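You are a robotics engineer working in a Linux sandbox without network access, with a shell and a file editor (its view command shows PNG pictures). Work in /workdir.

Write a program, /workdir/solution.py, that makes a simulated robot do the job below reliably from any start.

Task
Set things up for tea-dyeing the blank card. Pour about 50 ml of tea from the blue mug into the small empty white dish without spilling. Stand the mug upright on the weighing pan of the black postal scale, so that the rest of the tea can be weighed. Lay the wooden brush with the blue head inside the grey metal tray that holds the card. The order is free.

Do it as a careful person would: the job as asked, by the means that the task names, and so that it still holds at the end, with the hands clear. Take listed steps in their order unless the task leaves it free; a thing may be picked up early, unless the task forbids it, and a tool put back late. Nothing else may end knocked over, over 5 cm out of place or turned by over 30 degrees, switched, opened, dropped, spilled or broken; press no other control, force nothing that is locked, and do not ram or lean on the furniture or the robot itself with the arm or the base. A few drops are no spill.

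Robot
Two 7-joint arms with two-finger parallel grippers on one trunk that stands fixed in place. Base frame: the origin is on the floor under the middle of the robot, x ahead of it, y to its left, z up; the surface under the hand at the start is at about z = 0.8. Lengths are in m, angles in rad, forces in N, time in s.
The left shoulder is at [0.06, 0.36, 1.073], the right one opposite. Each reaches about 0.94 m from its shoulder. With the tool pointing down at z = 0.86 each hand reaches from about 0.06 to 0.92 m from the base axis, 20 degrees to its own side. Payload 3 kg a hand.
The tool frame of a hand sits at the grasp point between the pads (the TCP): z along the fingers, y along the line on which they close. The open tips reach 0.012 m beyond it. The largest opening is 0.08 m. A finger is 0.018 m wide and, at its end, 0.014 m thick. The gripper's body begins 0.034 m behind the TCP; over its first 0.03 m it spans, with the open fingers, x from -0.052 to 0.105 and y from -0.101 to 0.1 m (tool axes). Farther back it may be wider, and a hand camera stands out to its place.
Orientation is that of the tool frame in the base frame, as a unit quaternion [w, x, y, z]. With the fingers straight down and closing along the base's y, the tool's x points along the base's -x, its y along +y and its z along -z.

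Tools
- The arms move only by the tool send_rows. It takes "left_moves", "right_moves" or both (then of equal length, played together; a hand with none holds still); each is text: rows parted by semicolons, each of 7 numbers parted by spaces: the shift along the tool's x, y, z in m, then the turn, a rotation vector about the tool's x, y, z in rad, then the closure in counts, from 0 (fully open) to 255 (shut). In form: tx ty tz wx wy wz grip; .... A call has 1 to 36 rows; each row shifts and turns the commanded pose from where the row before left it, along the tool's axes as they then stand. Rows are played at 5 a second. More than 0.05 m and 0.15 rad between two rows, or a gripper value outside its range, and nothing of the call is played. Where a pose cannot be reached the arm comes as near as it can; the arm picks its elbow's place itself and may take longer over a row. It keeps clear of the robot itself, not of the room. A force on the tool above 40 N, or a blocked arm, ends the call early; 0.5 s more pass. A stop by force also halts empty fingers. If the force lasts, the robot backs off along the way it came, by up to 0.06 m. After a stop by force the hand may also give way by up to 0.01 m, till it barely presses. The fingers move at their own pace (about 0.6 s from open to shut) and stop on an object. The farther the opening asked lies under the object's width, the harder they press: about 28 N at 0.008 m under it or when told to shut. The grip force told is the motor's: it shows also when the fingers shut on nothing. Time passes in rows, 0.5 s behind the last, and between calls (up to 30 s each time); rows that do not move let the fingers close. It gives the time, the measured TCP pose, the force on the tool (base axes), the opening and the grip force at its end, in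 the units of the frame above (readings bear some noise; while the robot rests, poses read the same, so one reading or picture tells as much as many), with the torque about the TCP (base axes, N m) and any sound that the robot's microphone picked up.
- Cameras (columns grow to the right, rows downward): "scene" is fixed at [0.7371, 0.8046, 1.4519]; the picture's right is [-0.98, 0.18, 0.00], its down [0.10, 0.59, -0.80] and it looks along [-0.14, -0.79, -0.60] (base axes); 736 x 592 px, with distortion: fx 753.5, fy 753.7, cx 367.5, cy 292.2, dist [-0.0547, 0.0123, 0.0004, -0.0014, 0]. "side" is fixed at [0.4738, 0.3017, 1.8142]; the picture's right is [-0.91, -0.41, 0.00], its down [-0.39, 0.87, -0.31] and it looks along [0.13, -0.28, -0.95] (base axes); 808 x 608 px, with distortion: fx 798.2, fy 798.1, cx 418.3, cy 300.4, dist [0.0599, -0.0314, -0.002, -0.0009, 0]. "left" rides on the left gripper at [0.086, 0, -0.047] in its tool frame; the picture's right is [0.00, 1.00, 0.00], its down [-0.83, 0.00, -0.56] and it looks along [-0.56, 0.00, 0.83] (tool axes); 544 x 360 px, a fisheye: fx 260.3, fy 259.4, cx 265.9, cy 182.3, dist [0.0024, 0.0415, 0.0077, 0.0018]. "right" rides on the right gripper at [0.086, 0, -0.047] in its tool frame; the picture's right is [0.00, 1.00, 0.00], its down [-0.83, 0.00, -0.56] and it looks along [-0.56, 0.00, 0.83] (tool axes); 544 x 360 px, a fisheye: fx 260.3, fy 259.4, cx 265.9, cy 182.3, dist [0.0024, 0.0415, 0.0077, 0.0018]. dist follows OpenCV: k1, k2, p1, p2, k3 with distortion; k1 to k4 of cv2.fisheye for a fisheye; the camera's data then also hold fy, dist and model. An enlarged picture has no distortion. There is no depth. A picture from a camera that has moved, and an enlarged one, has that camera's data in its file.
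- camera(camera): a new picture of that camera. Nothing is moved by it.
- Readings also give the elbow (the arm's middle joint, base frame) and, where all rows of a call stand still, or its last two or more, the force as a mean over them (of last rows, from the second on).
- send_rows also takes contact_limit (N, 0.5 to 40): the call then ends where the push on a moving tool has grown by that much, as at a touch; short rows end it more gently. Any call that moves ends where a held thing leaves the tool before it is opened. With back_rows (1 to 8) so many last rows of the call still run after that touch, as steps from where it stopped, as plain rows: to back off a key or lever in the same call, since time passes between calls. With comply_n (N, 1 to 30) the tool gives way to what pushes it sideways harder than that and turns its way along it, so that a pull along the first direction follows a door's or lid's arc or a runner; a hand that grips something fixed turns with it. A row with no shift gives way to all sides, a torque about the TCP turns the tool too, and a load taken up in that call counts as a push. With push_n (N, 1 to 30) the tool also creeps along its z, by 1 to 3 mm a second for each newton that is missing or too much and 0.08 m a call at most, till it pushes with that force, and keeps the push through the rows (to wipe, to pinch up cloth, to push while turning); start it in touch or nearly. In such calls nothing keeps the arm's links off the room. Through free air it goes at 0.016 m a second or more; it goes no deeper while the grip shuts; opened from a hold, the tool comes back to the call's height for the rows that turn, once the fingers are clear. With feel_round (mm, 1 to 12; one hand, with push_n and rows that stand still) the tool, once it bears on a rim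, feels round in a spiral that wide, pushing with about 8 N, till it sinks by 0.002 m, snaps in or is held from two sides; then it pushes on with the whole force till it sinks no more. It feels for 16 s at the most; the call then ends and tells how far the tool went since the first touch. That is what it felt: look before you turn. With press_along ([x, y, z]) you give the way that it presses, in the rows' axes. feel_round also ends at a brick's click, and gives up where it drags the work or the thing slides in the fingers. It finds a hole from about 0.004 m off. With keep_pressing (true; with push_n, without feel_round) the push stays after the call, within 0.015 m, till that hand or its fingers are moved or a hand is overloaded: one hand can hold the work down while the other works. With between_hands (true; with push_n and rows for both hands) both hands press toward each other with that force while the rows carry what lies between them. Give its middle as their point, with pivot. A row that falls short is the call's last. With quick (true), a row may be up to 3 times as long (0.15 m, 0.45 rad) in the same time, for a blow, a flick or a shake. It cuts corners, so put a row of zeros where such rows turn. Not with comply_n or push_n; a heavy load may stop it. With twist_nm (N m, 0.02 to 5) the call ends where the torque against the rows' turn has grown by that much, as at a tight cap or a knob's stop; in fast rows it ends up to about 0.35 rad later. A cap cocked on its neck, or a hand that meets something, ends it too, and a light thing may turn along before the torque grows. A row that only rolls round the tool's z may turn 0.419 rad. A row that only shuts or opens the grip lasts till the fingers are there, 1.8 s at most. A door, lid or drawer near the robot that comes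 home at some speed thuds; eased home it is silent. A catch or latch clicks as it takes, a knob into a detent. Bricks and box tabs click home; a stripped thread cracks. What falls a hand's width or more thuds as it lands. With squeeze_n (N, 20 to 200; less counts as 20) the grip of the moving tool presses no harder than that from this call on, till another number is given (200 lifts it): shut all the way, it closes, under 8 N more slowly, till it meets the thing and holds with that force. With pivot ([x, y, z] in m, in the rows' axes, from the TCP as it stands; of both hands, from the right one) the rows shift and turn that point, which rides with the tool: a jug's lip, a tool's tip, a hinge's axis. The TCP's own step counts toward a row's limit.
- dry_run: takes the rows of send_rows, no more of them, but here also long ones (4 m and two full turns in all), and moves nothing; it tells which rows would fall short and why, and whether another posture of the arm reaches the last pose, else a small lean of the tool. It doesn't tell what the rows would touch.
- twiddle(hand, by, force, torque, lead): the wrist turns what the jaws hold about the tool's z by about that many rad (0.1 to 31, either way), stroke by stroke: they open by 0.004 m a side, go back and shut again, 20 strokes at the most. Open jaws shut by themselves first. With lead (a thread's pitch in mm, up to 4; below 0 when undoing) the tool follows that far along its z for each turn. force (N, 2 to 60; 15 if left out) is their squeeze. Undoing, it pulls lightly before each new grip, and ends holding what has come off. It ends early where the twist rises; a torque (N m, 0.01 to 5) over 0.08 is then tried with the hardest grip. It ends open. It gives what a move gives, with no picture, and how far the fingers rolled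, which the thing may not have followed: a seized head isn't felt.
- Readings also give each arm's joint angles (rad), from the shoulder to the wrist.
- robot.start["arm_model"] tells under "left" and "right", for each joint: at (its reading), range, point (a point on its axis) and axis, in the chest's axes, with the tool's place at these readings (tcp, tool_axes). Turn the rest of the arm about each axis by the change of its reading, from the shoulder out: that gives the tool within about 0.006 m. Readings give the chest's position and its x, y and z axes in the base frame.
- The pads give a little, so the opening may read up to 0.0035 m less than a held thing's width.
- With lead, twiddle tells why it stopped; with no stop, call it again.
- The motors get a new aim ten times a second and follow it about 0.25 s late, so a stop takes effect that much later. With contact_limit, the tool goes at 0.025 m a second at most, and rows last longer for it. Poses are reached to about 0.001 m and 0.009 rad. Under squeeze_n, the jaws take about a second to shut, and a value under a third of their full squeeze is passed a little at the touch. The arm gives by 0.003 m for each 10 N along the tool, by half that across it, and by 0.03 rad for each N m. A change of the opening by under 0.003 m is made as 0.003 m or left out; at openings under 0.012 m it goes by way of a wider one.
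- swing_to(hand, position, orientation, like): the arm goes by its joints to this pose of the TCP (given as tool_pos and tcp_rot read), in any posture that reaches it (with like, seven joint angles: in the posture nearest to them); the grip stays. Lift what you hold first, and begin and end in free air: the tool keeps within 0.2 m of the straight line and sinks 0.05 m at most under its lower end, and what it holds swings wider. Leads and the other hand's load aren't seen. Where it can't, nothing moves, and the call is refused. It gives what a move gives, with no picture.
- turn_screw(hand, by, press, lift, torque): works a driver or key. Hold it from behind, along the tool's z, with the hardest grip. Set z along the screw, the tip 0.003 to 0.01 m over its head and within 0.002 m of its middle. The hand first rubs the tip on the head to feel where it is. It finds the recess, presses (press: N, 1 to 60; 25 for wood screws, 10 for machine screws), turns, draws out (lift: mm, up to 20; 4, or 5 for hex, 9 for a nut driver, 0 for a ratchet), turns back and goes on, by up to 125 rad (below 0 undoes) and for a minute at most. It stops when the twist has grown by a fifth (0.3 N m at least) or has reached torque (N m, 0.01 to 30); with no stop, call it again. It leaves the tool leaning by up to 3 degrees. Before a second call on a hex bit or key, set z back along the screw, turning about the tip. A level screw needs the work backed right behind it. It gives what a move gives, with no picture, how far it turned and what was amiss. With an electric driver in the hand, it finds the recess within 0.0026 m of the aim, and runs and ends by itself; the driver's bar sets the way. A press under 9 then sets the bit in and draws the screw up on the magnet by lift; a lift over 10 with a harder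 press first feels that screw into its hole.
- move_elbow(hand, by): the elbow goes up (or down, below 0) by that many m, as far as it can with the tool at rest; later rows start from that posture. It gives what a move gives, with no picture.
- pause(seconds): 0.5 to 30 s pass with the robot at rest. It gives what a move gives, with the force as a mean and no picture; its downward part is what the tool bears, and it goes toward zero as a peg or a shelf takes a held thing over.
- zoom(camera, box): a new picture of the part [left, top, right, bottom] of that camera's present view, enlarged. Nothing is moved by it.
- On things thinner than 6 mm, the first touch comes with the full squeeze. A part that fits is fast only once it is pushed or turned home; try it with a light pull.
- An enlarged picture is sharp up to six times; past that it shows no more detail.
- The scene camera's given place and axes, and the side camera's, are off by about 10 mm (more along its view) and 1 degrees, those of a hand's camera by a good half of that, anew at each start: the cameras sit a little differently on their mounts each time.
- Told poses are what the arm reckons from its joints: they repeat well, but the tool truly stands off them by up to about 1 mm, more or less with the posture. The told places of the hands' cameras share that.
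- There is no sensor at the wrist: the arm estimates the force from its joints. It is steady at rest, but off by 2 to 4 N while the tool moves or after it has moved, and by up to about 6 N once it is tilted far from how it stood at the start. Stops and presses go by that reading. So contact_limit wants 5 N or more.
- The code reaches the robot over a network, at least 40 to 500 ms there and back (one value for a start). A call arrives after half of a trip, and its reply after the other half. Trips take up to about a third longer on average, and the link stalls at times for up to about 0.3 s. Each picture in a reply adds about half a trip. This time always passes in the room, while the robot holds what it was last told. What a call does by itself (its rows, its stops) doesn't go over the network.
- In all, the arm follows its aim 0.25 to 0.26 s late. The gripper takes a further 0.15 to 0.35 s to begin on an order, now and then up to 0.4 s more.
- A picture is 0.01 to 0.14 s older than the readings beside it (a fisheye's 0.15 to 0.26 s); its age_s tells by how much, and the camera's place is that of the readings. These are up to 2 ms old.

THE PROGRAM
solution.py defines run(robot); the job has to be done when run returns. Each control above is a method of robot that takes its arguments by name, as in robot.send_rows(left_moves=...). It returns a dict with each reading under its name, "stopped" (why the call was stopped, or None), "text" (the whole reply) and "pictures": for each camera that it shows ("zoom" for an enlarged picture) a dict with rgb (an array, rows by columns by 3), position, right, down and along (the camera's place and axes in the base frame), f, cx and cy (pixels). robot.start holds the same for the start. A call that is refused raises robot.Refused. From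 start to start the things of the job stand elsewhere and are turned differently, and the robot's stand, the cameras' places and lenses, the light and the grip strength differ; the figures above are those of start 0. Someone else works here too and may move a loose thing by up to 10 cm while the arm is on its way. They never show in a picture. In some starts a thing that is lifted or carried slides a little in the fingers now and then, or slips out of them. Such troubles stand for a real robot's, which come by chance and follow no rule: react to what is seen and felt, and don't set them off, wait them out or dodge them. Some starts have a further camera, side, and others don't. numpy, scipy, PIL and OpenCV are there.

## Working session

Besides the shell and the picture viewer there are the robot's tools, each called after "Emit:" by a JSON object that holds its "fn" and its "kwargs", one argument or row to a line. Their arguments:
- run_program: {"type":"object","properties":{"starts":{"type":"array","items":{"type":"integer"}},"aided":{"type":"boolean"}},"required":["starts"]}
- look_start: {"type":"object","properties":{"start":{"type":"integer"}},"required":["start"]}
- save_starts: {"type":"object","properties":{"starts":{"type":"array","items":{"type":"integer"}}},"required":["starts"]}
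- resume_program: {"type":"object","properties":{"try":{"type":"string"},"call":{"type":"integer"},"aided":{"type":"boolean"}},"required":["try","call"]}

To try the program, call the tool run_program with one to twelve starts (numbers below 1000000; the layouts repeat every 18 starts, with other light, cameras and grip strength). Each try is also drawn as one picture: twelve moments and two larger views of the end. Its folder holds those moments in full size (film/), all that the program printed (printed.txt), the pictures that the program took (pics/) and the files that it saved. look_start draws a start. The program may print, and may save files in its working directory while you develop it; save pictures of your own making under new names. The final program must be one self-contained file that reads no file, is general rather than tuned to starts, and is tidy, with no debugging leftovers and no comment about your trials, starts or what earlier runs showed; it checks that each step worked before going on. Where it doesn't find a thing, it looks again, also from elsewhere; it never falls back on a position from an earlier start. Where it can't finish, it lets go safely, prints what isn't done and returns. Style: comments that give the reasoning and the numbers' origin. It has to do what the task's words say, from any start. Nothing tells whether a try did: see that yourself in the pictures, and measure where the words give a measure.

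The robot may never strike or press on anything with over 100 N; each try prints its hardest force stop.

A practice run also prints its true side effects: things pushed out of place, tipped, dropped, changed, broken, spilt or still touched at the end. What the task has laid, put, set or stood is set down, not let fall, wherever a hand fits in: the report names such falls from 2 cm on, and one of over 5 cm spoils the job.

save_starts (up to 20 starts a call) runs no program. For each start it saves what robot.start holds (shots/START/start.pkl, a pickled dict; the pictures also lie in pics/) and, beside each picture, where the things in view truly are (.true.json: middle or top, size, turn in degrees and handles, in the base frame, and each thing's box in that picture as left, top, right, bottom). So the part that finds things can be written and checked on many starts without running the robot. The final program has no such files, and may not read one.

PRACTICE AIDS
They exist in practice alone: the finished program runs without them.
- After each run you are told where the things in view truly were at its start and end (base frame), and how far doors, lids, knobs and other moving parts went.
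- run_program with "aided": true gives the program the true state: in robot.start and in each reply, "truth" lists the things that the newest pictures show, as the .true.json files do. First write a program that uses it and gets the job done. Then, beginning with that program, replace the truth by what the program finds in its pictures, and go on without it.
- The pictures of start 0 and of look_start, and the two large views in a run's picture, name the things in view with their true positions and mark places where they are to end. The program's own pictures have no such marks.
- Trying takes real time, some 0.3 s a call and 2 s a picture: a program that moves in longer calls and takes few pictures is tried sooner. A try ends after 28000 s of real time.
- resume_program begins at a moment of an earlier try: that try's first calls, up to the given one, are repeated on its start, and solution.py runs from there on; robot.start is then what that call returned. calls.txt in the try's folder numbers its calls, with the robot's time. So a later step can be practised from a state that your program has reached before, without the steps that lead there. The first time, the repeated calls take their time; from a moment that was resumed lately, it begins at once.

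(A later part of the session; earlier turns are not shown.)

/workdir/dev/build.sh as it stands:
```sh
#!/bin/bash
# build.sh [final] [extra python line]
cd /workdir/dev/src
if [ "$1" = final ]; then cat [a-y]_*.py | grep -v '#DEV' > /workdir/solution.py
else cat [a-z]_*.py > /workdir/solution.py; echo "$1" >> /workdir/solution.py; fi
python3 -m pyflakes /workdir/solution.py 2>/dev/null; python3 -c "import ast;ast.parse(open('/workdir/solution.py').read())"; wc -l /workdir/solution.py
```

```bash
cd /workdir/dev/src; cat e_close.py f_arm.py g_room.py
```

```text
# ------------------------------------------------------------------ measuring from close by

def held_volume(tilt):
    """The ml that the mug holds when tilted so far: its bore below the level of the lip."""
    across = np.linspace(-MUG_BORE, MUG_BORE, 200)
    depth = np.clip(MUG_DEPTH - np.multiply.outer(np.tan(tilt), MUG_BORE - across), 0, None)
    return 1e6 * (2 * np.sqrt(MUG_BORE ** 2 - across ** 2) * depth).sum(-1) * (across[1] - across[0])


def tilt_holding(volume):
    tilts = np.radians(np.arange(89.0, -0.1, -0.25))
    return np.interp(volume, held_volume(tilts), tilts)


def fit_rim(view, mug):
    """The middle of a standing mug's rim, from the line where its blue glaze ends; or None."""
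    reach = view.focal[0] / np.linalg.norm(mug.place - view.position) * 0.001
    centre, on_edge = fit_outline(view, view.blueness(), lambda at: circle_outline(at, MUG_GLAZE), mug.place,
                                  [0.01, 0.01, 0.004], np.ceil(reach * np.array([8, 4, 1.5, 0.6])), 1.5)
    print("rim", np.round(centre, 4), round(on_edge.mean(), 2))  #DEV
    return centre if on_edge.mean() > 0.45 and abs(centre[2] - mug.place[2]) < 0.006 else None


def tea_depth(view, rim):
    """How far under the rim the tea stands: where the white far wall turns dark; or None."""
    far = bearing(rim - view.position) + np.radians(np.arange(-40, 41, 4))
    depths = np.arange(0.005, MUG_DEPTH, 0.00025)
    points = rim + MUG_BORE * heading(far) - depths[:, None, None] * UP
    sight = points - view.position
    opening = view.position + sight * (rim[2] - view.position[2]) / sight[..., 2:]
    in_sight = level_distance(opening, rim) < MUG_BORE - 0.001
    shade = np.log(sample(cv2.GaussianBlur(view.rgb[..., 1:].mean(-1), (0, 0), 1.0), view.pixels(points)) + 6.0)
    drop = -ndimage.gaussian_filter1d(shade, 3, axis=0, order=1, mode="nearest") * in_sight
    # The tea may still be rocking a little, so the line may lie aslant.
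    aside = np.sin(far - far.mean())
    rows = np.arange(len(depths))[:, None]
    lines = [ndimage.map_coordinates(drop, np.broadcast_arrays(rows + slant * aside, np.arange(len(far))), order=1).mean(1)
             for slant in np.arange(-12, 13, 2)]
    strength = np.max(lines, 0)
    print("level", round(depths[strength.argmax()], 4), round(strength.max(), 3))  #DEV
    return depths[strength.argmax()] if strength.max() > 0.02 else None


def mug_outline(pose, eye):
    """The edge of the mug's blue body as seen from `eye`: both flanks, the foot, the rim."""
    sight = placed(np.linalg.inv(pose), eye)
    facing, half = bearing(sight), np.arccos(min(MUG_BODY / np.hypot(*sight[:2]), 1.0))
    rows = [(MUG_BODY * heading(angle) - depth * UP, UP, heading(angle))
            for angle in (facing - half, facing + half) for depth in np.linspace(0.012, 0.084, 9)]
    for angle in facing + half * np.linspace(-0.8, 0.8, 21):
        outward, along = heading(angle), heading(angle + np.pi / 2)
        rows += [(MUG_FOOT * outward - (MUG_HEIGHT - 0.003) * UP, along, -UP),
                 (MUG_GLAZE * outward, along, UP)]
    points, tangents, outward = np.stack(rows, 1)
    return placed(pose, points), tangents @ pose[:3, :3].T, outward @ pose[:3, :3].T


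def fit_mug(view, guess, handle, tcp, spread):
    """The pose of a mug right before the hand, and the share of its outline that was found.

    A mug's pose has its origin in the middle of the rim and z up its axis; `handle` is the
    handle's direction in it. `spread` is how far it may have shifted along its x, y and z and
    tilted about its x and y at the TCP. Neither the handle nor the fingers belong to the outline.
    """
    arc = placed(guess, heading(handle) * MUG_HANDLE[:, :1] + (MUG_HANDLE[:, 1:] - MUG_HEIGHT) * UP)
    points = mug_outline(guess, view.position)[0]
    apart = np.linalg.norm(unit(points - view.position)[:, None] - unit(arc - view.position), axis=-1)
    free = (apart * np.linalg.norm(arc - view.position, axis=-1)).min(1) > 0.013
    free &= view.shows(view.pixels(points), 6) & (np.linalg.norm(points - tcp, axis=1) > 0.017)

    pivot = placed(np.linalg.inv(guess), tcp)

    def pose(change):
        return guess @ frame(pivot + change[:3], turn([*change[3:], 0.0])) @ frame(-pivot)

    def model(change):
        return tuple(part[free] for part in mug_outline(pose(change), view.position))

    change, on_edge = fit_outline(view, view.blueness(), model, np.zeros(5), spread, (20, 9, 4, 2), 2.0, -1)
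    print("mugfit", np.round(change[:3] * 1000, 1), np.round(np.degrees(change[3:]), 1), free.sum(), round(on_edge.mean(), 2))  #DEV
    return pose(change), on_edge.mean()


def fit_dish(view, dish):
    """The middle of the dish's rim, and for each point of the rim in sight whether it was found."""
    angles = np.linspace(0, 2 * np.pi, 120, endpoint=False)
    angles = angles[clear_of_hand(view, circle_outline(dish.place, DISH_RADIUS)[0])]
    if len(angles) < 20:
        return dish.place, np.zeros(0, bool)
    reach = view.focal[0] / np.linalg.norm(dish.place - view.position) * 0.001
    image = cv2.GaussianBlur(view.brightness(), (0, 0), max(0.7, 0.3 * reach))
    centre, on_edge = fit_outline(view, image, lambda at: circle_outline(at, DISH_RIDGE, angles=angles), dish.place,
                                  [0.005, 0.005, 1e-5], np.ceil(reach * np.array([5, 4, 3])), 0.008 / reach, polarity=0)
    print("dish", np.round(centre, 4), len(angles), round(on_edge.mean(), 2))  #DEV
    return centre, on_edge


def still_there(view, thing):
    """Whether edges of a rectangular thing, both lengthwise and across, are where they were."""
    points, _, outward = rectangle_outline(thing.place, thing.yaw, thing.size)
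    seen = clear_of_hand(view, points)
    ends = np.abs(outward[seen] @ heading(thing.yaw)) > 0.5
    if min(ends.sum(), (~ends).sum()) < 6:
        return False

    def model(change):
        outline = rectangle_outline(thing.place + (*change[:2], 0.0), thing.yaw + change[2], thing.size)
        return tuple(part[seen] for part in outline)

    change, on_edge = fit_outline(view, view.brightness(), model, np.zeros(3), (0.004, 0.004, 0.02), (12, 6, 4), 0.05, 0)
    print("there", np.round(change, 4), ends.sum(), (~ends).sum(), round(on_edge[ends].mean(), 2), round(on_edge[~ends].mean(), 2))  #DEV
    return min(on_edge[ends].mean(), on_edge[~ends].mean()) > 0.5 and np.hypot(*change[:2]) < 0.012


# ------------------------------------------------------------------ the arms

ROW_TIME = 0.2
OPEN, SHUT = 0, 255


def grip_for(opening):
    return round(SHUT * (1 - opening / 0.08))


def tool_pose(position, yaw, pitch):
    """Fingers down and closing across `yaw`, their tips leant that way by `pitch`."""
    return frame(position, turn(yaw * UP) @ turn([0.0, -pitch, 0.0]) @ np.diag([-1.0, 1.0, -1.0]))


def step_between(first, second):
    """The row that leads from one pose to the next."""
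    step = np.linalg.inv(first) @ second
    return np.r_[step[:3, 3], Rotation.from_matrix(step[:3, :3]).as_rotvec()]


def glide(start, end, speed=0.22, spin=0.65):
    """A pose for each row of a straight move that eases in and out, so that tea doesn't slosh."""
    step = step_between(start, end)
    seconds = 1.5 * max(np.linalg.norm(step[:3]) / speed, np.linalg.norm(step[3:]) / spin)
    shares = np.linspace(0, 1, int(seconds / ROW_TIME) + 2)[1:]
    return [start @ frame(share * step[:3], turn(share * step[3:])) for share in shares ** 2 * (3 - 2 * shares)]


class Arm:
    """One arm with its hand and camera."""

    def __init__(self, robot, name):
        self.robot, self.name = robot, name
        self.side = 1 if name == "left" else -1
        self.shoulder = np.add(robot.start["chest position"], robot.start["arm_model"][name]["point"][0])
        self.grip = OPEN
        self.load = []          # what the hand carries, as clouds of points in the tool frame
        self.pitch = 0.0        # the pitch at which the load is upright
        self.mount, self.mount_fit = np.zeros(6), 0.0
        self.note(robot.start)

    def note(self, reply):
        w, x, y, z = reply[self.name + "_tcp_rot"]
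        self.pose = frame(reply[self.name + "_tool_pos"], Rotation.from_quat([x, y, z, w]).as_matrix())
        self.width = reply[self.name + "_grip_width"]
        self.stopped = reply["stopped"]
        self.last = reply  #DEV

    def rows(self, poses):
        steps = [step_between(*pair) for pair in zip([self.pose, *poses], poses)]
        return {self.name + "_moves": "; ".join(" ".join(f"{value:.5f}" for value in step) + f" {self.grip}"
                                                for step in steps)}

    def play(self, poses, **options):
        """Go through the poses, one a row. False if something ended the move early."""
        for first in range(0, len(poses), 36):
            self.note(self.robot.send_rows(**self.rows(poses[first:first + 36]), **options))
            if self.stopped:
                print("stopped", self.name, self.last["t"], self.stopped[:150], np.round(self.pose[:3, 3], 4), self.last[self.name + "_wrist_force"])  #DEV
                return False
        return True

    def go(self, pose, speed=0.22, spin=0.65, **options):
        """Glide to a pose and come to rest. False if the hand didn't get there."""
        done = self.play(glide(self.pose, pose, speed, spin) + [pose], **options)
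        miss = step_between(self.pose, pose)
        if done and (np.linalg.norm(miss[:3]) > 0.003 or np.linalg.norm(miss[3:]) > 0.02): print("missed", self.name, self.last["t"], np.round(pose[:3, 3], 3), np.round(miss, 4), self.last["text"][:200])  #DEV
        return done and np.linalg.norm(miss[:3]) < 0.008 and np.linalg.norm(miss[3:]) < 0.04

    def feel_down(self, distance):
        """Sink by up to that much, slowly enough for a soft stop. True if it met something."""
        # 0.0015 m a row: the stop comes 0.25 s late, which then adds about 6 N.
        poses = [raised(self.pose, -down) for down in np.arange(0.0015, distance + 0.001, 0.0015)]
        return not self.play(poses, contact_limit=6.0)

    def set_grip(self, grip):
        self.grip = grip
        self.play([self.pose])

    def spare_reach(self, pose):
        """How much further the arm could stretch in that pose."""
        # By the arm's model the wrist circles the tool's z 0.207 m behind the TCP at a radius of
        # 0.088 m, and upper arm and forearm together are 0.719 m long.
        shoulder = (self.shoulder - pose[:3, 3]) @ pose[:3, :3]
        return 0.719 - np.hypot(np.hypot(*shoulder[:2]) - 0.088, shoulder[2] + 0.207)

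    def can_play(self, poses):
        try:
            reply = self.robot.dry_run(**self.rows(poses))
        except self.robot.Refused:
            return False
        if "every row" not in reply["text"]: print("dry", reply["text"][:160])  #DEV
        return self.name + " hand would fall short" not in reply

    def view_of(self, picture):
        """A picture of this hand's camera; with open fingers it also tells how the camera sits."""
        if self.width > 0.079 and self.mount_fit < 0.9:
            mount, fit = measure_mount(picture)
            if fit > max(self.mount_fit, 0.5):
                self.mount, self.mount_fit = mount, fit
        return View(picture, self.mount, self.width, [placed(self.pose, points) for points in self.load])

    def look(self):
        return self.view_of(self.robot.camera(camera=self.name)["pictures"][self.name])

    def zoom(self, view, place, radius):
        """An enlarged picture of what lies within `radius` of a place in the present view."""
        middle = view.pixels(place)
        half = view.focal[0] * radius / np.linalg.norm(place - view.position)
        box = np.clip([middle - half, middle + half], 0, view.rgb.shape[1::-1]).astype(int)
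        if np.ptp(box, axis=0).min() < half:
            return view
        picture = self.robot.zoom(camera=self.name, box=box.ravel().tolist())["pictures"]["zoom"]
        return View(picture, self.mount, view.opening, view.load)


def box_points(low, high, step=0.02):
    """Points on the faces of a box."""
    lines = [np.linspace(a, b, int(abs(b - a) / step) + 2) for a, b in zip(low, high)]
    points = np.stack(np.meshgrid(*lines), -1).reshape(-1, 3)
    return points[(np.isclose(points, low) | np.isclose(points, high)).any(1)]


# The hand behind the fingers, in the tool frame: body, its thicker middle, camera, plug, wrist.
HAND = np.vstack([box_points((-0.023, -0.102, -0.112), (0.023, 0.102, -0.034)),
                  box_points((-0.031, -0.05, -0.112), (0.031, 0.05, -0.034)),
                  box_points((0.06, -0.02, -0.09), (0.112, 0.02, -0.047)),
                  box_points((-0.054, -0.03, -0.09), (-0.031, 0.03, -0.046)),
                  box_points((-0.056, -0.06, -0.29), (0.056, 0.09, -0.113), 0.03)])


def finger_points(opening):
    return np.vstack([box_points((-0.01, side * opening / 2, -0.034), (0.01, side * (opening / 2 + 0.015), 0.01))
                      for side in (1, -1)])


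# ------------------------------------------------------------------ the counter and the ways over it

SHELF_Z, SHELF_DEPTH = 1.43, 0.24
# Where the hands look over the counter from, in turn: x, y (mirrored for the right hand), z, pitch.
LOOKOUTS = [(0.48, 0.17, 1.12, 0.1), (0.58, 0.22, 1.06, -0.15), (0.44, 0.28, 1.04, 0.3), (0.62, 0.15, 1.08, 0.05)]
REST = {"left": (0.38, 0.45, 1.12), "right": (0.38, -0.30, 1.12)}


def penalty(margin, least, ample):
    """0 for an ample margin, rising to 1 at the least one that will do; infinite below that."""
    return np.inf if margin < least else (max(ample - margin, 0.0) / (ample - least)) ** 2


class Room:
    """What is known about the counter, and the hands' moves and looks above it."""

    def __init__(self, robot):
        self.arms = [Arm(robot, "left"), Arm(robot, "right")]
        self.old_views = [arm.view_of(robot.start["pictures"][arm.name]) for arm in self.arms]
        self.wall = np.inf
        self.scale = self.tray = self.dish = self.mug = self.brush = None
        self.bystanders = []

    def things(self, but=None):
        known = [self.scale, self.tray, self.dish, self.mug, self.brush, *self.bystanders]
        return [thing for thing in known if thing is not None and thing is not but]

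    def clearance(self, points, but=None):
        """The least gap between these points and the wall, the shelf or a thing."""
        shelf = np.maximum(SHELF_Z - points[:, 2], self.wall - SHELF_DEPTH - points[:, 0])
        return min(self.wall - points[:, 0].max(), shelf.min(), *(thing.gap(points) for thing in self.things(but)))

    def on_counter(self, survey, near=None):
        """The cells of the counter's top; with `near`, those to which it may have been moved."""
        ahead = survey.cells[..., 0]
        cells = (ahead < self.wall + 0.004) & (ahead > self.wall - COUNTER_DEPTH)
        return cells if near is None else cells & (level_distance(survey.cells, near.place) < 0.14)

    def travel(self, arm, goal, but=None):
        """Move to a pose: straight if that is clear, else by way of poses higher up and further back."""
        body = np.vstack([HAND, finger_points(arm.width), *arm.load])
        ways = [[goal]] + [[frame(shift) @ arm.pose, frame(shift) @ goal, goal]
                           for shift in ((-0.01, 0, 0.05), (-0.04, 0, 0.10), (-0.14, 0, 0.10))]

        def room_along(way):
            poses = [pose for pair in zip([arm.pose, *way], way) for pose in glide(*pair)]
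            return min(self.clearance(placed(pose, body), but) for pose in poses)

        rooms = np.minimum([room_along(way) for way in ways], 0.025)
        # A full mug is carried at about half the speed of an empty hand.
        speed, spin = (0.13, 0.5) if arm.load else (0.22, 0.65)
        if rooms[0] < rooms.max() - 0.003: print("detour", np.round(rooms, 3))  #DEV
        return all(arm.go(pose, speed, spin) for pose in ways[np.argmax(rooms > rooms.max() - 0.003)])

    def rest(self, arm):
        pose = tool_pose(REST[arm.name], 0.0, 0.1)
        if not arm.load and level_distance(arm.pose[:3, 3], pose[:3, 3]) > 0.02:
            self.travel(arm, pose)

    def make_way(self, arm):
        """Take the other hand out of this one's way."""
        for other in self.arms:
            if other is not arm:
                self.rest(other)

    def cheapest(self, options):
        """Of (cost, arm, poses, ...), the cheapest whose poses the arm really reaches; or None."""
        for option in sorted((one for one in options if np.isfinite(one[0])), key=lambda one: one[0])[:40:3]:
            self.make_way(option[1])
            if option[1].can_play(option[2]):
                return option
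        return None

    def survey(self, *wanted):
        """Find all things anew, looking from one place after another till the wanted ones are seen."""
        for x, y, z, pitch in LOOKOUTS:
            # The hand that is further out goes first, so that the two don't meet.
            for arm in sorted(self.arms, key=lambda one: -one.pose[0, 3]):
                self.travel(arm, tool_pose((x, arm.side * y, z), 0.0, arm.pitch if arm.load else pitch))
            views = [arm.look() for arm in self.arms]
            # Earlier pictures fill in what the fingers hide, but mislead if something was moved since.
            for chosen in [views + self.old_views, views][not self.old_views:]:
                self.interpret(Survey(chosen), views)
                if all(getattr(self, name) is not None for name in wanted):
                    self.old_views = []
                    return
            self.old_views = views
        self.old_views = []
        raise Trouble("not found: " + ", ".join(name for name in wanted if getattr(self, name) is None))

    def interpret(self, survey, views):
        if not np.isfinite(self.wall):
            self.wall = find_wall(survey)
        counter = self.on_counter(survey)
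        self.bystanders = find_bystanders(survey, counter) or self.bystanders
        self.scale = find_scale(survey, counter)
        self.tray = find_tray(survey, counter, self.scale)
        self.mug = find_mug(survey, counter, self.scale)
        self.brush = find_brush(survey, counter)
        self.dish = None
        # Other round things can pass for the white dish on the map, but not in an enlarged picture.
        for dish in find_dishes(survey, counter, [self.scale, self.tray, self.mug]):
            rim = circle_outline(dish.place, DISH_RADIUS)[0]
            arm, view = max(zip(self.arms, views), key=lambda pair: clear_of_hand(pair[1], rim).mean()
                            - level_distance(pair[1].position, dish.place))
            dish.place, found = fit_dish(arm.zoom(view, dish.place, 0.06), dish)
            if found.sum() > 70:
                self.dish = dish
                break
        report(self)  #DEV

    def look_at(self, arm, place, height, aside=0.0):
        """A picture from `height` over a place and before it, as steep as the arm's reach allows."""
        options = []
        outward = bearing(place - arm.shoulder)
        body = np.vstack([HAND, finger_points(arm.width), *arm.load])
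        for yaw in outward + np.radians(np.arange(-45, 46, 15)):
            for pitch in [arm.pitch] if arm.load else np.arange(0.1, 0.61, 0.1):
                for more in (0.0, 0.04, 0.08):
                    # The place then lies between the picture's edge and the fingertips.
                    slant = max(0.6, pitch + 0.38)
                    eye = place + (height + more) * (UP - np.tan(slant) * heading(yaw)) + aside * heading(yaw + np.pi / 2)
                    pose = tool_pose(eye, yaw, pitch) @ frame(-CAMERA_PLACE)
                    cost = (pitch + 0.3 * abs(yaw - outward / 2) + 10 * more + penalty(arm.spare_reach(pose), 0.005, 0.03)
                            + penalty(self.clearance(placed(pose, body)), 0.012, 0.035))
                    options.append((cost, arm, [pose]))
        best = self.cheapest(options)
        if best is None:
            raise Trouble("there is no place to look from")
        self.travel(arm, best[2][0])
        return arm.look()

    def find_again(self, arm, name, find, height, aside=0.0):
        """Look at a thing just before it is needed, since someone may have moved it.

        find(survey, cells) gives the thing or None. If it isn't seen from two places close by,
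        the whole counter is surveyed. Gives the picture in which it was found, else None.
        """
        thing = getattr(self, name)
        for more, shift in ((0.0, aside), (0.07, aside + 0.05 * arm.side)):
            view = self.look_at(arm, thing.place, height + more, shift)
            survey = Survey([view])
            found = find(survey, self.on_counter(survey, thing))
            print("again", name, None if found is None else (np.round(found.place, 4), round(np.degrees(found.yaw)), round(found.score, 2)))  #DEV
            if found is not None:
                setattr(self, name, found)
                return view
        self.survey(name)
        return None
```

```bash
cd /workdir/dev/src; cat h_mug.py
```

```text
# ------------------------------------------------------------------ the tea and the mug

POUR_ML = 50.0
PINCH_OPENING = 0.033       # leaves 0.014 m to either side of the mug's wall
PINCH_DEPTH = 0.016         # deeper, and the tea would run against the gripper's body
POUR_STEP_ML = 3.5          # a row; slower tea creeps down the mug's wall, faster tea overshoots the dish
POUR_LAG_ML = 17.0          # what then stands above the lip, and stays in the mug when it tips back
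# Standing, the mug can only be elsewhere on the top; held, it can only sink and tilt between the pads.
STANDING_SPREAD = (0.006, 0.006, 0.001, 0.004, 0.004)
HELD_SPREAD = (0.0004, 0.001, 0.006, 0.1, 0.04)


def mug_points(handle):
    """The mug's body and its handle, as two clouds of points in the mug's own frame."""
    angles = np.linspace(0, 2 * np.pi, 24, endpoint=False)
    body = np.vstack([MUG_RADIUS * heading(angles) - depth * UP for depth in np.linspace(0, MUG_HEIGHT, 8)])
    arc = heading(handle) * MUG_HANDLE[:, :1] + (MUG_HANDLE[:, 1:] - MUG_HEIGHT) * UP
    return [body, (arc[:, None] + 0.008 * np.vstack([np.eye(3), -np.eye(3)])).reshape(-1, 3)]


def pouring_pose(dish, azimuth, tilt, ahead):
    """The mug tilted toward `azimuth`, its lip `ahead` of the dish's middle and as low as it goes."""
    # Lowest over the dish's rim is the mug's foot or, once that lies outside, its wall.
    over = 0.006 + min(MUG_HEIGHT * np.cos(tilt), (DISH_RADIUS + ahead) / max(np.tan(tilt), 1e-6))
    lip = dish.place + ahead * heading(azimuth) + over * UP
    return frame(lip, turn(azimuth * UP) @ turn([0.0, tilt, 0.0])) @ frame([-MUG_BODY, 0.0, 0.0])


def pouring_course(volume, amount):
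    """(tilt, lip's lead) for each row of a pour, from just short of the first drop back to there."""
    least = volume - amount - POUR_LAG_ML
    rows = max(round((volume - least) / POUR_STEP_ML), 1)
    forth = np.r_[volume + np.array([30.0, 23.0, 15.0, 7.0]), np.linspace(volume, least, rows + 1), least]
    back = least + np.array([6.0, 18.0, 35.0, 54.0, 70.0, 80.0, 84.0])
    # The first trickle clings to the wall and falls short; the full stream falls ahead of the lip.
    leads = np.r_[np.interp(volume - forth, [10.0, 35.0], [0.021, 0.016]), np.full(len(back), 0.015)]
    return list(zip(tilt_holding(np.r_[forth, back]), leads))


class TeaJob:
    """Pours from the mug and stands it on the scale.

    The mug is too wide for the fingers, so they pinch its wall at the rim, and it is poured over
    the opposite side: that way its weight bears on the pads' faces and can't twist it between them.
    """

    def __init__(self, room):
        self.room = room
        self.first_volume = self.volume = None      # ml in the mug, at first and as last seen
        self.arm = None
        self.held = None        # the mug's pose in the tool frame; its x points to the lip
        self.handle = 0.0       # the handle's direction in the mug's frame
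        self.origin = None      # the mug's pose where it was picked up

    def pan(self):
        return self.room.scale.place + SCALE_PAN * heading(self.room.scale.yaw)

    def standing_options(self, arm, held):
        """Ways to stand the mug on the pan, as (cost, arm, tool pose)."""
        options, tool = [], np.linalg.inv(held)
        outward = bearing(self.pan() - arm.shoulder)
        for yaw in outward + np.radians(np.arange(-60, 61, 15)):
            for nearer in (0.0, 0.02):
                rim = self.pan() - nearer * heading(outward) + MUG_HEIGHT * UP
                pose = frame(rim, turn((yaw + arm.side * np.pi / 2) * UP)) @ tool
                cost = 0.3 * abs(yaw - outward) + 30 * nearer + penalty(arm.spare_reach(raised(pose, 0.06)), 0.005, 0.03)
                options.append((cost, arm, [pose]))
        return options

    def pouring_options(self, arm, held, course):
        """Ways to pour, as (cost, arm, tool poses, azimuth). Across the arm the wrist turns most freely."""
        options, tool = [], np.linalg.inv(held)
        outward = bearing(self.room.dish.place - arm.shoulder)
        for swing in np.radians([0, -15, 15, -30, 30, -50, 50]):
            azimuth = outward + swing + arm.side * np.pi / 2
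            poses = [pouring_pose(self.room.dish, azimuth, *row) @ tool for row in [(0.0, 0.02), course[0], max(course)]]
            cost = abs(swing) + penalty(min(map(arm.spare_reach, poses)), 0.01, 0.04)
            cost += penalty(min(self.room.clearance(placed(pose, HAND), self.room.mug) for pose in poses), 0.003, 0.015)
            options.append((cost, arm, poses, azimuth))
        return options

    def plan_pinch(self):
        """The arm and tool pose from which the mug can be picked up, poured and stood on the pan."""
        room, mug, options = self.room, self.room.mug, []
        course = pouring_course(self.volume or 180.0, POUR_ML)
        freeboard = MUG_DEPTH * (1 - (self.volume or 180.0) / held_volume(0.0))
        hand = np.vstack([HAND, finger_points(PINCH_OPENING)])
        for arm in room.arms:
            for pitch in np.arange(0.1, 0.56, 0.05):
                # The gripper's body stays off the rim, and the fingertips out of the tea.
                depth = min(PINCH_DEPTH, (0.034 - MUG_RADIUS * np.sin(pitch)) / np.cos(pitch) - 0.004,
                            max(freeboard - 0.017, 0.008))
                pinch = tool_pose([-MUG_GLAZE, 0.0, -depth], -arm.side * np.pi / 2, pitch)
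                held = np.linalg.inv(pinch)
                standing = min(self.standing_options(arm, held), key=lambda one: one[0])
                pouring = min(self.pouring_options(arm, held, course), key=lambda one: one[0])
                for yaw in np.radians(np.arange(-80, 81, 5)):
                    lip = yaw + arm.side * np.pi / 2
                    grasp = frame(mug.place, turn(lip * UP)) @ pinch
                    handle = abs(np.degrees(wrap(mug.yaw - lip)))
                    cost = (level_distance(arm.pose[:3, 3], mug.place) + standing[0] + pouring[0] + pitch + 0.2 * abs(yaw) + 50 * (PINCH_DEPTH - depth)
                            + penalty(handle, 48, 70) + penalty(180 - handle, 34, 55)
                            + penalty(arm.spare_reach(raised(grasp, 0.06)), 0.003, 0.025))
                    if np.isfinite(cost):
                        cost += penalty(room.clearance(placed(grasp, hand), mug), 0.004, 0.025)
                        options.append((cost, arm, [grasp, raised(grasp, 0.06), *pouring[2], *standing[2]], held))
        best = room.cheapest(options)
        if best is None:
            raise Trouble("neither hand can take hold of the mug")
        print("pinch", best[1].name, round(best[0], 2), np.round(best[2][0][:3, 3], 3), np.round(best[2][0][:3, 2], 2))  #DEV
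        return best[1], best[2][0], best[3]

    def measure(self, arm):
        """Look into the standing mug for its exact place and the ml it holds. False if that fails."""
        room = self.room
        view = room.find_again(arm, "mug", lambda survey, cells: find_mug(survey, cells, room.scale), 0.135)
        if view is None:
            return False
        close = arm.zoom(view, room.mug.place - 0.01 * UP, 0.06)
        rim = fit_rim(close, room.mug)
        depth = None if rim is None else tea_depth(close, rim)
        if depth is None:
            return False
        room.mug.place[:2] = rim[:2]
        self.volume = held_volume(0.0) * (1 - depth / MUG_DEPTH)
        self.first_volume = self.first_volume or self.volume
        print("volume", round(self.volume, 1))  #DEV
        return True

    def pick_up(self):
        for _ in range(6):
            if self.measure(self.plan_pinch()[0]) and self.try_pinch(*self.plan_pinch()):
                return
        raise Trouble("the mug could not be picked up")

    def try_pinch(self, arm, grasp, held):
        room, mug = self.room, self.room.mug
        standing = grasp @ held
        self.handle = wrap(mug.yaw - bearing(standing[:3, 0]))
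        above = raised(grasp, 0.045)
        arm.grip = grip_for(PINCH_OPENING)
        in_place = room.travel(arm, above)
        # The mug must still be there before the fingers go in, and again before they close.
        for goal in (grasp, None):
            seen, found = fit_mug(arm.look(), standing, self.handle, arm.pose[:3, 3], STANDING_SPREAD)
            in_place = in_place and found > 0.5 and level_distance(seen[:3, 3], standing[:3, 3]) < 0.006
            if in_place and goal is not None:
                in_place = arm.go(goal, contact_limit=8.0)
            if not in_place:
                break
        if in_place:
            arm.set_grip(SHUT)
            # The wall is 0.004 m thick, and the flat pads bridge its curve.
            in_place = 0.002 < arm.width < 0.010
            print("pinched", arm.width)  #DEV
        if in_place:
            self.arm, self.origin, room.mug = arm, standing, None
            self.held = np.linalg.inv(arm.pose) @ standing
            arm.load = [placed(self.held, points) for points in mug_points(self.handle)]
            arm.pitch = np.arccos(-grasp[2, 2])
            if arm.go(raised(grasp, 0.06), speed=0.06) and self.still_held():
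                return True
            self.set_down(standing)
            return False
        arm.set_grip(grip_for(PINCH_OPENING))
        arm.go(raised(above, 0.02))
        arm.set_grip(OPEN)
        return False

    def still_held(self, view=None):
        """Measure how the mug hangs in the fingers now. False if it needs a new grip."""
        arm = self.arm
        if arm.width < 0.002:
            return False
        seen, found = fit_mug(view or arm.look(), arm.pose @ self.held, self.handle, arm.pose[:3, 3], HELD_SPREAD)
        if found < 0.4:
            return False
        self.held = np.linalg.inv(arm.pose) @ seen
        print('  held', np.round(np.linalg.inv(self.held)[:3, 3] * 1000, 1), np.round(np.degrees(seen[2, :2]), 1), arm.width)  #DEV
        arm.load = [placed(self.held, points) for points in mug_points(self.handle)]
        # How deep the TCP is under the rim.
        return -np.linalg.inv(self.held)[2, 3] > 0.004

    def pour(self, amount):
        """Pour from the held mug. False, with nothing poured, if the mug or the dish isn't as it must be."""
        room, arm = self.room, self.arm
        course = pouring_course(self.volume, amount)
        for _ in range(3):
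            view = room.find_again(arm, "dish", self.find_dish, 0.15, arm.side * 0.08)
            if view is None:
                continue
            best = room.cheapest(self.pouring_options(arm, self.held, course))
            if best is None or not self.still_held(view):
                return False
            azimuth = best[3]

            def tool(tilt, lead, higher=0.0):
                return raised(pouring_pose(room.dish, azimuth, tilt, lead), higher) @ np.linalg.inv(self.held)

            def tip(first, last, higher):
                shares = np.linspace(0, 1, int(abs(last - first) / 0.04) + 2)
                return [tool(first + (last - first) * share, course[0][1], higher) for share in shares ** 2 * (3 - 2 * shares)]

            ready = course[0][0]
            room.travel(arm, tool(0.0, course[0][1], 0.015))
            arm.play(tip(0.0, ready, 0.015))
            # Tilted, the hand's camera sees mug and dish at once: the last look before the tea runs.
            view = arm.look()
            firm = self.still_held(view)
            middle, found = fit_dish(view, room.dish)
            moved = found.size > 0 and (found.mean() < 0.4 or level_distance(middle, room.dish.place) > 0.008)
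            aimed = firm and not moved and arm.go(tool(*course[0]), speed=0.05)
            if aimed:
                print("pour", arm.last["t"], np.round(np.degrees([course[4][0], max(course)[0]]), 1))  #DEV
                dev_before_pour(self)  #DEV
                arm.play([tool(*row) for row in course[1:]])
                ready = course[-1][0]
                dev_after_pour(self)  #DEV
            arm.play(glide(arm.pose, tool(ready, course[0][1], 0.015), 0.05) + tip(ready, 0.0, 0.015))
            if aimed or not firm:
                return aimed
        return False

    def find_dish(self, survey, cells):
        for dish in find_dishes(survey, cells, [])[:2]:
            view = survey.views[0]
            dish.place, found = fit_dish(self.arm.zoom(view, dish.place, 0.06), dish)
            if found.sum() > 60:
                return dish
        return None

    def stand_on_scale(self):
        room, arm = self.room, self.arm
        for attempt in range(4):
            if attempt:
                room.find_again(arm, "scale", find_scale, 0.25, arm.side * 0.07)
            best = room.cheapest(self.standing_options(arm, self.held))
            if best is None:
                break
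            standing = best[2][0] @ self.held
            # A little to one side, the mug hides less of the scale.
            room.travel(arm, frame(0.04 * standing[:3, 0] + 0.04 * UP) @ best[2][0])
            view = arm.look()
            self.still_held(view)
            if (attempt or still_there(view, room.scale)) and self.set_down(standing):
                return
        raise Trouble("the mug could not be stood on the scale")

    def set_down(self, standing):
        """Stand the mug in that pose, from just above, and let go. False if nothing bears it there."""
        room, arm = self.room, self.arm
        if arm.width > 0.002:
            goal = standing @ np.linalg.inv(self.held)
            clear = arm.go(raised(goal, 0.02), speed=0.1) and arm.go(raised(goal, 0.006), contact_limit=8.0)
            borne = clear and arm.feel_down(0.015)
            print("set", np.round(arm.pose[:3, 3] - goal[:3, 3], 4), arm.last[arm.name + "_wrist_force"])  #DEV
            if not borne:
                arm.go(raised(goal, 0.04), speed=0.06)
                return False
        room.mug = Thing(standing[:3, 3], bearing(standing[:3, 0]) + self.handle, radius=MUG_RADIUS)
        arm.set_grip(grip_for(PINCH_OPENING))
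        arm.load, self.held = [], None
        arm.go(raised(arm.pose, 0.06), speed=0.1)
        arm.set_grip(OPEN)
        return True

    def on_pan(self):
        return level_distance(self.room.mug.place, self.pan()) < 0.035

    def do(self):
        self.room.survey("mug", "dish", "scale")
        amount = POUR_ML
        for _ in range(4):
            self.pick_up()
            dev_weigh(self)  #DEV
            if amount and self.pour(amount):
                amount = 0.0
            self.stand_on_scale()
            if not any(self.measure(self.arm) for _ in range(2)):
                raise Trouble("the mug is not seen on the scale")
            dev_display(self)  #DEV
            missing = POUR_ML - (self.first_volume - self.volume)
            print("poured", round(POUR_ML - missing, 1))  #DEV
            amount = missing if missing > 12.0 else 0.0
            if not amount and self.on_pan():
                return
        raise Trouble(f"{POUR_ML - missing:.0f} ml of tea are poured")
```

```bash
cd /workdir/dev/src; cat i_brush.py j_run.py z_dev.py zz_pourexp.py; cd ..; cat lib.py disp.py montr.py common.py
```

```text
# ------------------------------------------------------------------ the brush

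TRAY_FLOOR = 0.002
HANDLE_WIDTH = 0.02
# The brush in its own frame: origin on top of its middle, x toward the head.
BRUSH = np.vstack([box_points((-BRUSH_LENGTH / 2, -HANDLE_WIDTH / 2, -BRUSH_THICKNESS),
                              (BRUSH_LENGTH / 2 - BRUSH_HEAD, HANDLE_WIDTH / 2, 0.0), 0.03),
                   box_points((BRUSH_LENGTH / 2 - BRUSH_HEAD, -BRUSH_WIDTH / 2, -BRUSH_THICKNESS),
                              (BRUSH_LENGTH / 2, BRUSH_WIDTH / 2, 0.003), 0.03)])


def lying_pose(place, yaw):
    return frame(place, turn(yaw * UP))


def tool_yaw(pose):
    return bearing(-pose[:3, 0])


class BrushJob:
    """Lays the brush in the tray, taking it by the handle and carrying it low."""

    def __init__(self, room):
        self.room = room
        self.arm = None
        self.held = None        # the brush's pose in the tool frame
        self.origin = None      # the tool's pose when it took the brush

    def room_in_tray(self, lying):
        """The least distance from the brush to the outside of the tray's rim."""
        return -self.room.tray.beside(placed(lying, BRUSH)).max()

    def laying_options(self, arm, held):
        """Ways to lay the brush, as (cost, arm, tool pose). Aslant, it has the most room all round."""
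        tray, options, tool = self.room.tray, [], np.linalg.inv(held)
        middle = (*tray.place[:2], COUNTER_Z + TRAY_FLOOR + BRUSH_THICKNESS)
        for yaw in tray.yaw + np.radians([half + skew for half in (0, 180) for skew in (-35, -25, -12, 0, 12, 25, 35)]):
            lying = lying_pose(middle, yaw)
            pose = lying @ tool
            cost = (penalty(self.room_in_tray(lying), 0.012, 0.024) + 0.3 * abs(tool_yaw(pose))
                    + penalty(np.radians(88) - abs(tool_yaw(pose)), 0.0, 0.3) + penalty(arm.spare_reach(pose), 0.01, 0.03))
            if np.isfinite(cost):
                cost += penalty(self.room.clearance(placed(pose, HAND), self.room.brush), 0.003, 0.015)
            options.append((cost, arm, [pose]))
        return options

    def plan_grasp(self):
        """The arm, its tool pose and opening, and the brush's pose in the tool once the fingers shut.

        Where the wall or the reach forbids gripping square across the handle, the fingers come
        down askew and swing the brush into line as they shut.
        """
        room, brush, options = self.room, self.room.brush, []
        in_tray = room.tray.beside(brush.place) < 0
        for arm, flip, along, pitch in itertools.product(
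                room.arms, (0.0, np.pi), (0.025, 0.005, -0.015, -0.04, -0.07), (0.0, 0.1, 0.2, 0.3, 0.4)):
            # The fingertips' lowest corner just clears the counter.
            tcp = (along, 0.0, 0.0125 * np.cos(pitch) + 0.009 * np.sin(pitch) - BRUSH_THICKNESS)
            laying = None
            for skew in np.radians([0, -10, 10, -20, 20, -30, 30, -45, 45, -60, 60]):
                grasp = lying_pose(brush.place, brush.yaw) @ tool_pose(tcp, flip + skew, pitch)
                cost = (level_distance(arm.pose[:3, 3], brush.place) + abs(skew) + 0.5 * pitch + 3 * abs(along + 0.01) + 0.1 * abs(tool_yaw(grasp))
                        + penalty(np.radians(88) - abs(tool_yaw(grasp)), 0.0, 0.3)
                        + penalty(arm.spare_reach(raised(grasp, 0.08)), 0.003, 0.02))
                if not np.isfinite(cost):
                    continue
                held = np.linalg.inv(tool_pose(tcp, flip, pitch))
                laying = laying or min(self.laying_options(arm, held), key=lambda one: one[0])
                opening = min(0.022 + HANDLE_WIDTH / np.cos(skew) + 0.018 * abs(np.tan(skew)), 0.08)
                cost += laying[0] + penalty(room.clearance(placed(grasp, HAND), brush), 0.003, 0.02)
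                if np.isfinite(cost) and not in_tray:
                    cost += penalty(room.clearance(placed(grasp, finger_points(opening)), brush), -0.002, 0.008)
                    cost += penalty(room.clearance(placed(grasp @ held, BRUSH), brush), -0.02, 0.005) if skew else 0.0
                options.append((cost, arm, [raised(grasp, 0.08), grasp, *laying[2]], opening, held))
        best = room.cheapest(options)
        if best is None:
            raise Trouble("neither hand can take hold of the brush")
        print("grasp", best[1].name, round(best[0], 2), np.round(best[2][1][:3, 3], 3), "yaw", round(np.degrees(tool_yaw(best[2][1]))), "pitch", round(np.arccos(min(1, -best[2][1][2, 2])), 2), round(best[3], 3))  #DEV
        return best[1], best[2][1], best[3], best[4]

    def holding(self):
        return 0.007 < self.arm.width < 0.028

    def pick_up(self):
        """True once the brush is in the hand, a little above where it lay."""
        room = self.room
        arm = self.plan_grasp()[0]
        if room.find_again(arm, "brush", find_brush, 0.19) is None:
            return False
        arm, grasp, opening, held = self.plan_grasp()
        arm.grip = grip_for(opening)
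        # The handle is only 0.007 m thick, so the fingertips feel for the top that it lies on.
        if (room.travel(arm, raised(grasp, 0.05)) and arm.go(raised(grasp, 0.007), contact_limit=8.0)
                and arm.feel_down(0.014) and arm.pose[2, 3] < grasp[2, 3] + 0.005):
            print("touch", np.round(arm.pose[:3, 3] - grasp[:3, 3], 4), arm.last[arm.name + "_wrist_force"])  #DEV
            arm.go(raised(arm.pose, 0.001))
            print("up", np.round(arm.pose[:3, 3] - grasp[:3, 3], 4), arm.last[arm.name + "_wrist_force"])  #DEV
            arm.set_grip(SHUT)
            print("shut", arm.width)  #DEV
            self.arm, self.origin = arm, arm.pose
            if self.holding() and arm.go(raised(arm.pose, 0.035), speed=0.08) and self.holding():
                self.held, arm.load, room.brush = held, [placed(held, BRUSH)], None
                return True
        arm.set_grip(grip_for(opening))
        arm.go(raised(grasp, 0.08))
        arm.set_grip(OPEN)
        return False

    def lay_down(self, pose):
        """Carry the brush to that tool pose, feel for the top there and let go."""
        room, arm = self.room, self.arm
        if room.travel(arm, raised(pose, 0.035)) and self.holding() and arm.go(raised(pose, 0.006), contact_limit=8.0):
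            arm.feel_down(0.014)
        print("lay", np.round(arm.pose[:3, 3] - pose[:3, 3], 4), arm.width, arm.last[arm.name + "_wrist_force"])  #DEV
        lying = arm.pose @ self.held
        room.brush = Thing((*lying[:2, 3], COUNTER_Z + BRUSH_THICKNESS), bearing(lying[:3, 0]), (BRUSH_LENGTH, BRUSH_WIDTH))
        arm.load, self.held = [], None
        # Off the card by a hair first, or the opening fingers would drag it.
        arm.go(raised(arm.pose, 0.001))
        arm.set_grip(grip_for(0.035))
        arm.go(raised(arm.pose, 0.06), speed=0.1)
        arm.set_grip(OPEN)

    def done(self):
        room = self.room
        # The rim is 0.002 m thick.
        return self.room_in_tray(lying_pose(room.brush.place, room.brush.yaw)) > 0.002

    def do(self):
        room = self.room
        for _ in range(6):
            if room.brush is None or room.tray is None:
                room.survey("brush", "tray")
            if not self.pick_up():
                continue
            best = room.cheapest(self.laying_options(self.arm, self.held))
            self.lay_down(self.origin if best is None else best[2][0])
            view = room.find_again(self.arm, "tray", lambda survey, cells: find_tray(survey, cells, room.scale), 0.27)
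            if view is not None:
                survey = Survey([view])
                room.brush = find_brush(survey, room.on_counter(survey))
            print("laid", None if room.brush is None else (np.round(room.brush.place, 4), round(np.degrees(room.brush.yaw)), round(self.room_in_tray(lying_pose(room.brush.place, room.brush.yaw)), 4)))  #DEV
            if room.brush is None:
                room.survey("brush", "tray")
            if self.done():
                return
        raise Trouble("the brush is not in the tray")


def run(robot):
    np.set_printoptions(suppress=True, linewidth=200, legacy="1.25")  #DEV
    room = Room(robot)
    for job in (TeaJob(room), BrushJob(room)):
        if type(job).__name__ in DEVOPT.get("skip", ""): continue  #DEV
        try:
            job.do()
        except Trouble as trouble:
            print("Not done:", trouble)
    for arm in room.arms:
        room.rest(arm)
DEVOPT = {}
TRUTH = {}
def report(room):
    def f(t): return None if t is None else '(%.3f %.3f %.0f)' % (*t.place[:2], np.degrees(t.yaw))
    print('wall %.3f' % room.wall, *[n + ' ' + str(f(getattr(room, n))) for n in ('scale', 'tray', 'dish', 'mug', 'brush')], [f(b) for b in room.bystanders])
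def dev_before_pour(job): pass
def dev_after_pour(job): pass
def dev_display(job):
    if not DEVOPT.get('display'): return
    arm, room = job.arm, job.room
    d = room.scale.place + SCALE_DISPLAY * heading(room.scale.yaw)
    view = room.look_at(arm, (d + room.dish.place) / 2 + [0.05, 0, 0], 0.25)
    ims = []
    for c, hx, hy, r in ((d, 0.018, 0.04, 0.05), (room.dish.place - 0.02 * UP, 0.08, 0.08, 0.11)):
        z = arm.zoom(view, c, r)
        P = c + np.stack(np.meshgrid(np.linspace(hx, -hx, int(200 * hx / hy)), np.linspace(hy, -hy, 200), [0.0], indexing='ij'), -1)[:, :, 0]
        im = sample(z.rgb, z.pixels(P))
        ims.append(np.clip(im / np.percentile(im, 90) * 220, 0, 255).astype(np.uint8))
    job.shown = getattr(job, 'shown', 0) + 1
    cv2.imwrite('display%d.png' % job.shown, np.vstack(ims)[..., ::-1])
def dev_weigh(job):
    if DEVOPT.get('weigh') and not getattr(job, 'weighed', False):
        job.weighed = True
        job.stand_on_scale(); job.measure(job.arm); dev_display(job)
        job.pick_up()

import pickle as _pk
_count = [0]
def _record(f):
    def g(view, *args):
        if DEVOPT.get('record'):
            _count[0] += 1
            v = {k: x for k, x in view.__dict__.items() if k != 'rgb'}
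            a = [('Thing', dict(x.__dict__)) if isinstance(x, Thing) else x for x in args]
            _pk.dump((v, a), open('rec%02d_%s.pkl' % (_count[0], f.__name__), 'wb'))
        return f(view, *args)
    return g
fit_mug, fit_rim, fit_dish, tea_depth, still_there = map(_record, (fit_mug, fit_rim, fit_dish, tea_depth, still_there))
import builtins as _b
def print(*a, **k):
    with open('log.txt', 'a') as f: _b.print(*a, file=f)
    if a and str(a[0]).startswith('Not done'): _b.print(*a)
def pourexp(robot, dish, volume, course, watch=True):
    room = Room(robot); arm = room.arms[0]
    room.dish = Thing((*dish, 0.83), radius=DISH_RADIUS); room.wall = 0.9
    az = bearing(room.dish.place - arm.shoulder) + np.pi / 2
    held = np.linalg.inv(arm.pose) @ pouring_pose(room.dish, az, tilt_holding(volume + 30.0), 0.021)
    arm.grip = SHUT
    def tool(t, l, h=0.0): return raised(pouring_pose(room.dish, az, t, l), h) @ np.linalg.inv(held)
    _b.print(np.round(np.linalg.inv(held)[:3, 3], 4))
    arm.play([tool(tilt_holding(volume + v), l) for v, l in course])
    return room, arm, tool
import glob, json, os, re, sys, pickle
for _f in sorted(glob.glob('/workdir/dev/src/[a-z]_*.py')): exec(open(_f).read())
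np.set_printoptions(precision=4, suppress=True, linewidth=200)
def pic(f):
    f=f[:-4] if f.endswith('.png') else f
    p=json.load(open(f+'.json')); p['rgb']=cv2.imread(f+'.png')[...,::-1].copy()
    return p
def rundir(n): return glob.glob('/workdir/runs/%03d_*'%n)[0]
def pics(n): return sorted(glob.glob(rundir(n)+'/pics/*.png'))
def mount(n,h): return measure_mount(pic(rundir(n)+'/pics/000_'+h))[0]
def draw(view,outlines,gain=1.0,scale=1):
    im=np.clip(view.rgb*gain,0,255).astype(np.uint8)[...,::-1].copy()
    im=cv2.resize(im,None,fx=scale,fy=scale,interpolation=cv2.INTER_CUBIC)
    for pts,c in zip(outlines,[(0,0,255),(0,255,0),(0,255,255),(255,0,255)]):
        for u in (view.pixels(pts)+0.5)*scale-0.5: cv2.circle(im,tuple(np.rint(u*16).astype(int)),12,c,-1,cv2.LINE_AA,4)
    return im
def rec(f):
    v,a=pickle.load(open(f,'rb')); view=View.__new__(View); view.__dict__.update(v); view.rgb=np.asarray(view.picture['rgb'],np.float32)
    def th(d):
        t=Thing.__new__(Thing); t.__dict__.update(d); return t
    return view,[th(x[1]) if isinstance(x,tuple) and len(x)==2 and isinstance(x[0],str) else x for x in a]
def recs(n,name=''): return sorted(glob.glob(rundir(n)+'/**/rec*%s.pkl'%name,recursive=True))
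import sys,glob,cv2,numpy as np,re
ims=[]
for d in sorted(glob.glob('/workdir/runs/%03d_*'%int(sys.argv[1])),key=lambda d:int(d.split('start')[-1])):
    for f in sorted(glob.glob(d+'/**/display*.png',recursive=True)):
        im=cv2.imread(f); cv2.putText(im,d.split('/')[-1].replace('_start',' s'),(2,105),0,0.5,(0,0,255),1,cv2.LINE_AA); ims.append(im)
while len(ims)%6 and len(ims)>6: ims.append(ims[0]*0)
cv2.imwrite('/workdir/dev/m.png',np.vstack([np.hstack(ims[i:i+6]) for i in range(0,len(ims),6)]))
import sys, cv2, numpy as np
out,nc,h=sys.argv[1],int(sys.argv[2]),int(sys.argv[3])
ims=[cv2.imread(f) for f in sys.argv[4:]]
ims=[i[::-1,::-1] if i.shape[1]==544 else i for i in ims]
ims=[cv2.resize(i,(int(i.shape[1]*h/i.shape[0]),h),interpolation=cv2.INTER_AREA) for i in ims]
rows=[np.hstack(ims[k:k+nc]) for k in range(0,len(ims),nc)]
W=max(r.shape[1] for r in rows)
cv2.imwrite(out,np.vstack([np.pad(r,((0,0),(0,W-r.shape[1]),(0,0))) for r in rows]))
import pickle, json, glob, numpy as np
def load(i):
    s=pickle.load(open(f'/workdir/shots/{i}/start.pkl','rb'))
    T={}
    for f in sorted(glob.glob(f'/workdir/shots/{i}/pics/*.true.json')):
        for t in json.load(open(f))['things']:
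            n=t['name']+('_top' if 'top' in t else '')
            T.setdefault(n,t)
    return s,T
import cv2
def project(p,P):
    P=np.asarray(P,float); d=P-np.asarray(p['position'])
    x=d@np.asarray(p['right']); y=d@np.asarray(p['down']); z=d@np.asarray(p['along'])
    fy=p.get('fy',p['f']); k=p.get('dist')
    if p.get('model')=='fisheye':
        r=np.hypot(x,y)+1e-12; th=np.arctan2(r,z); t2=th*th
        td=th*(1+t2*(k[0]+t2*(k[1]+t2*(k[2]+t2*k[3]))))
        u=x/r*td; v=y/r*td
    else:
        z=np.maximum(z,1e-6); u=x/z; v=y/z
        if k is not None and p.get('model')=='radial':
            r2=u*u+v*v; g=1+r2*(k[0]+r2*(k[1]+r2*k[4]))
            u,v=u*g+2*k[2]*u*v+k[3]*(r2+2*u*u), v*g+k[2]*(r2+2*v*v)+2*k[3]*u*v
    return np.stack([p['f']*u+p['cx'],fy*v+p['cy']],-1)
def topview(p,z=0.8,x0=0.35,x1=1.0,y0=-0.55,y1=0.65,res=0.002):
    xs=np.arange(x1,x0,-res); ys=np.arange(y1,y0,-res)
    X,Y=np.meshgrid(xs,ys,indexing='ij')
    uv=project(p,np.stack([X,Y,np.full_like(X,z)],-1)).astype(np.float32)
    return cv2.remap(p['rgb'],uv[...,0],uv[...,1],cv2.INTER_LINEAR)
def ray(p,uv):
    uv=np.asarray(uv,float).reshape(-1,1,2)
    K=np.array([[p['f'],0,p['cx']],[0,p.get('fy',p['f']),p['cy']],[0,0,1]])
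    if p.get('model')=='fisheye': n=cv2.fisheye.undistortPoints(uv,K,np.array(p['dist']))
    else: n=cv2.undistortPoints(uv,K,np.array(p.get('dist',np.zeros(5))))
    n=n.reshape(-1,2)
    return n[:,:1]*p['right']+n[:,1:]*p['down']+p['along']
```

```bash
cd /workdir/dev; ./build.sh "DEVOPT.update(record=True,display=True)"
```

```text
1410 /workdir/solution.py
```

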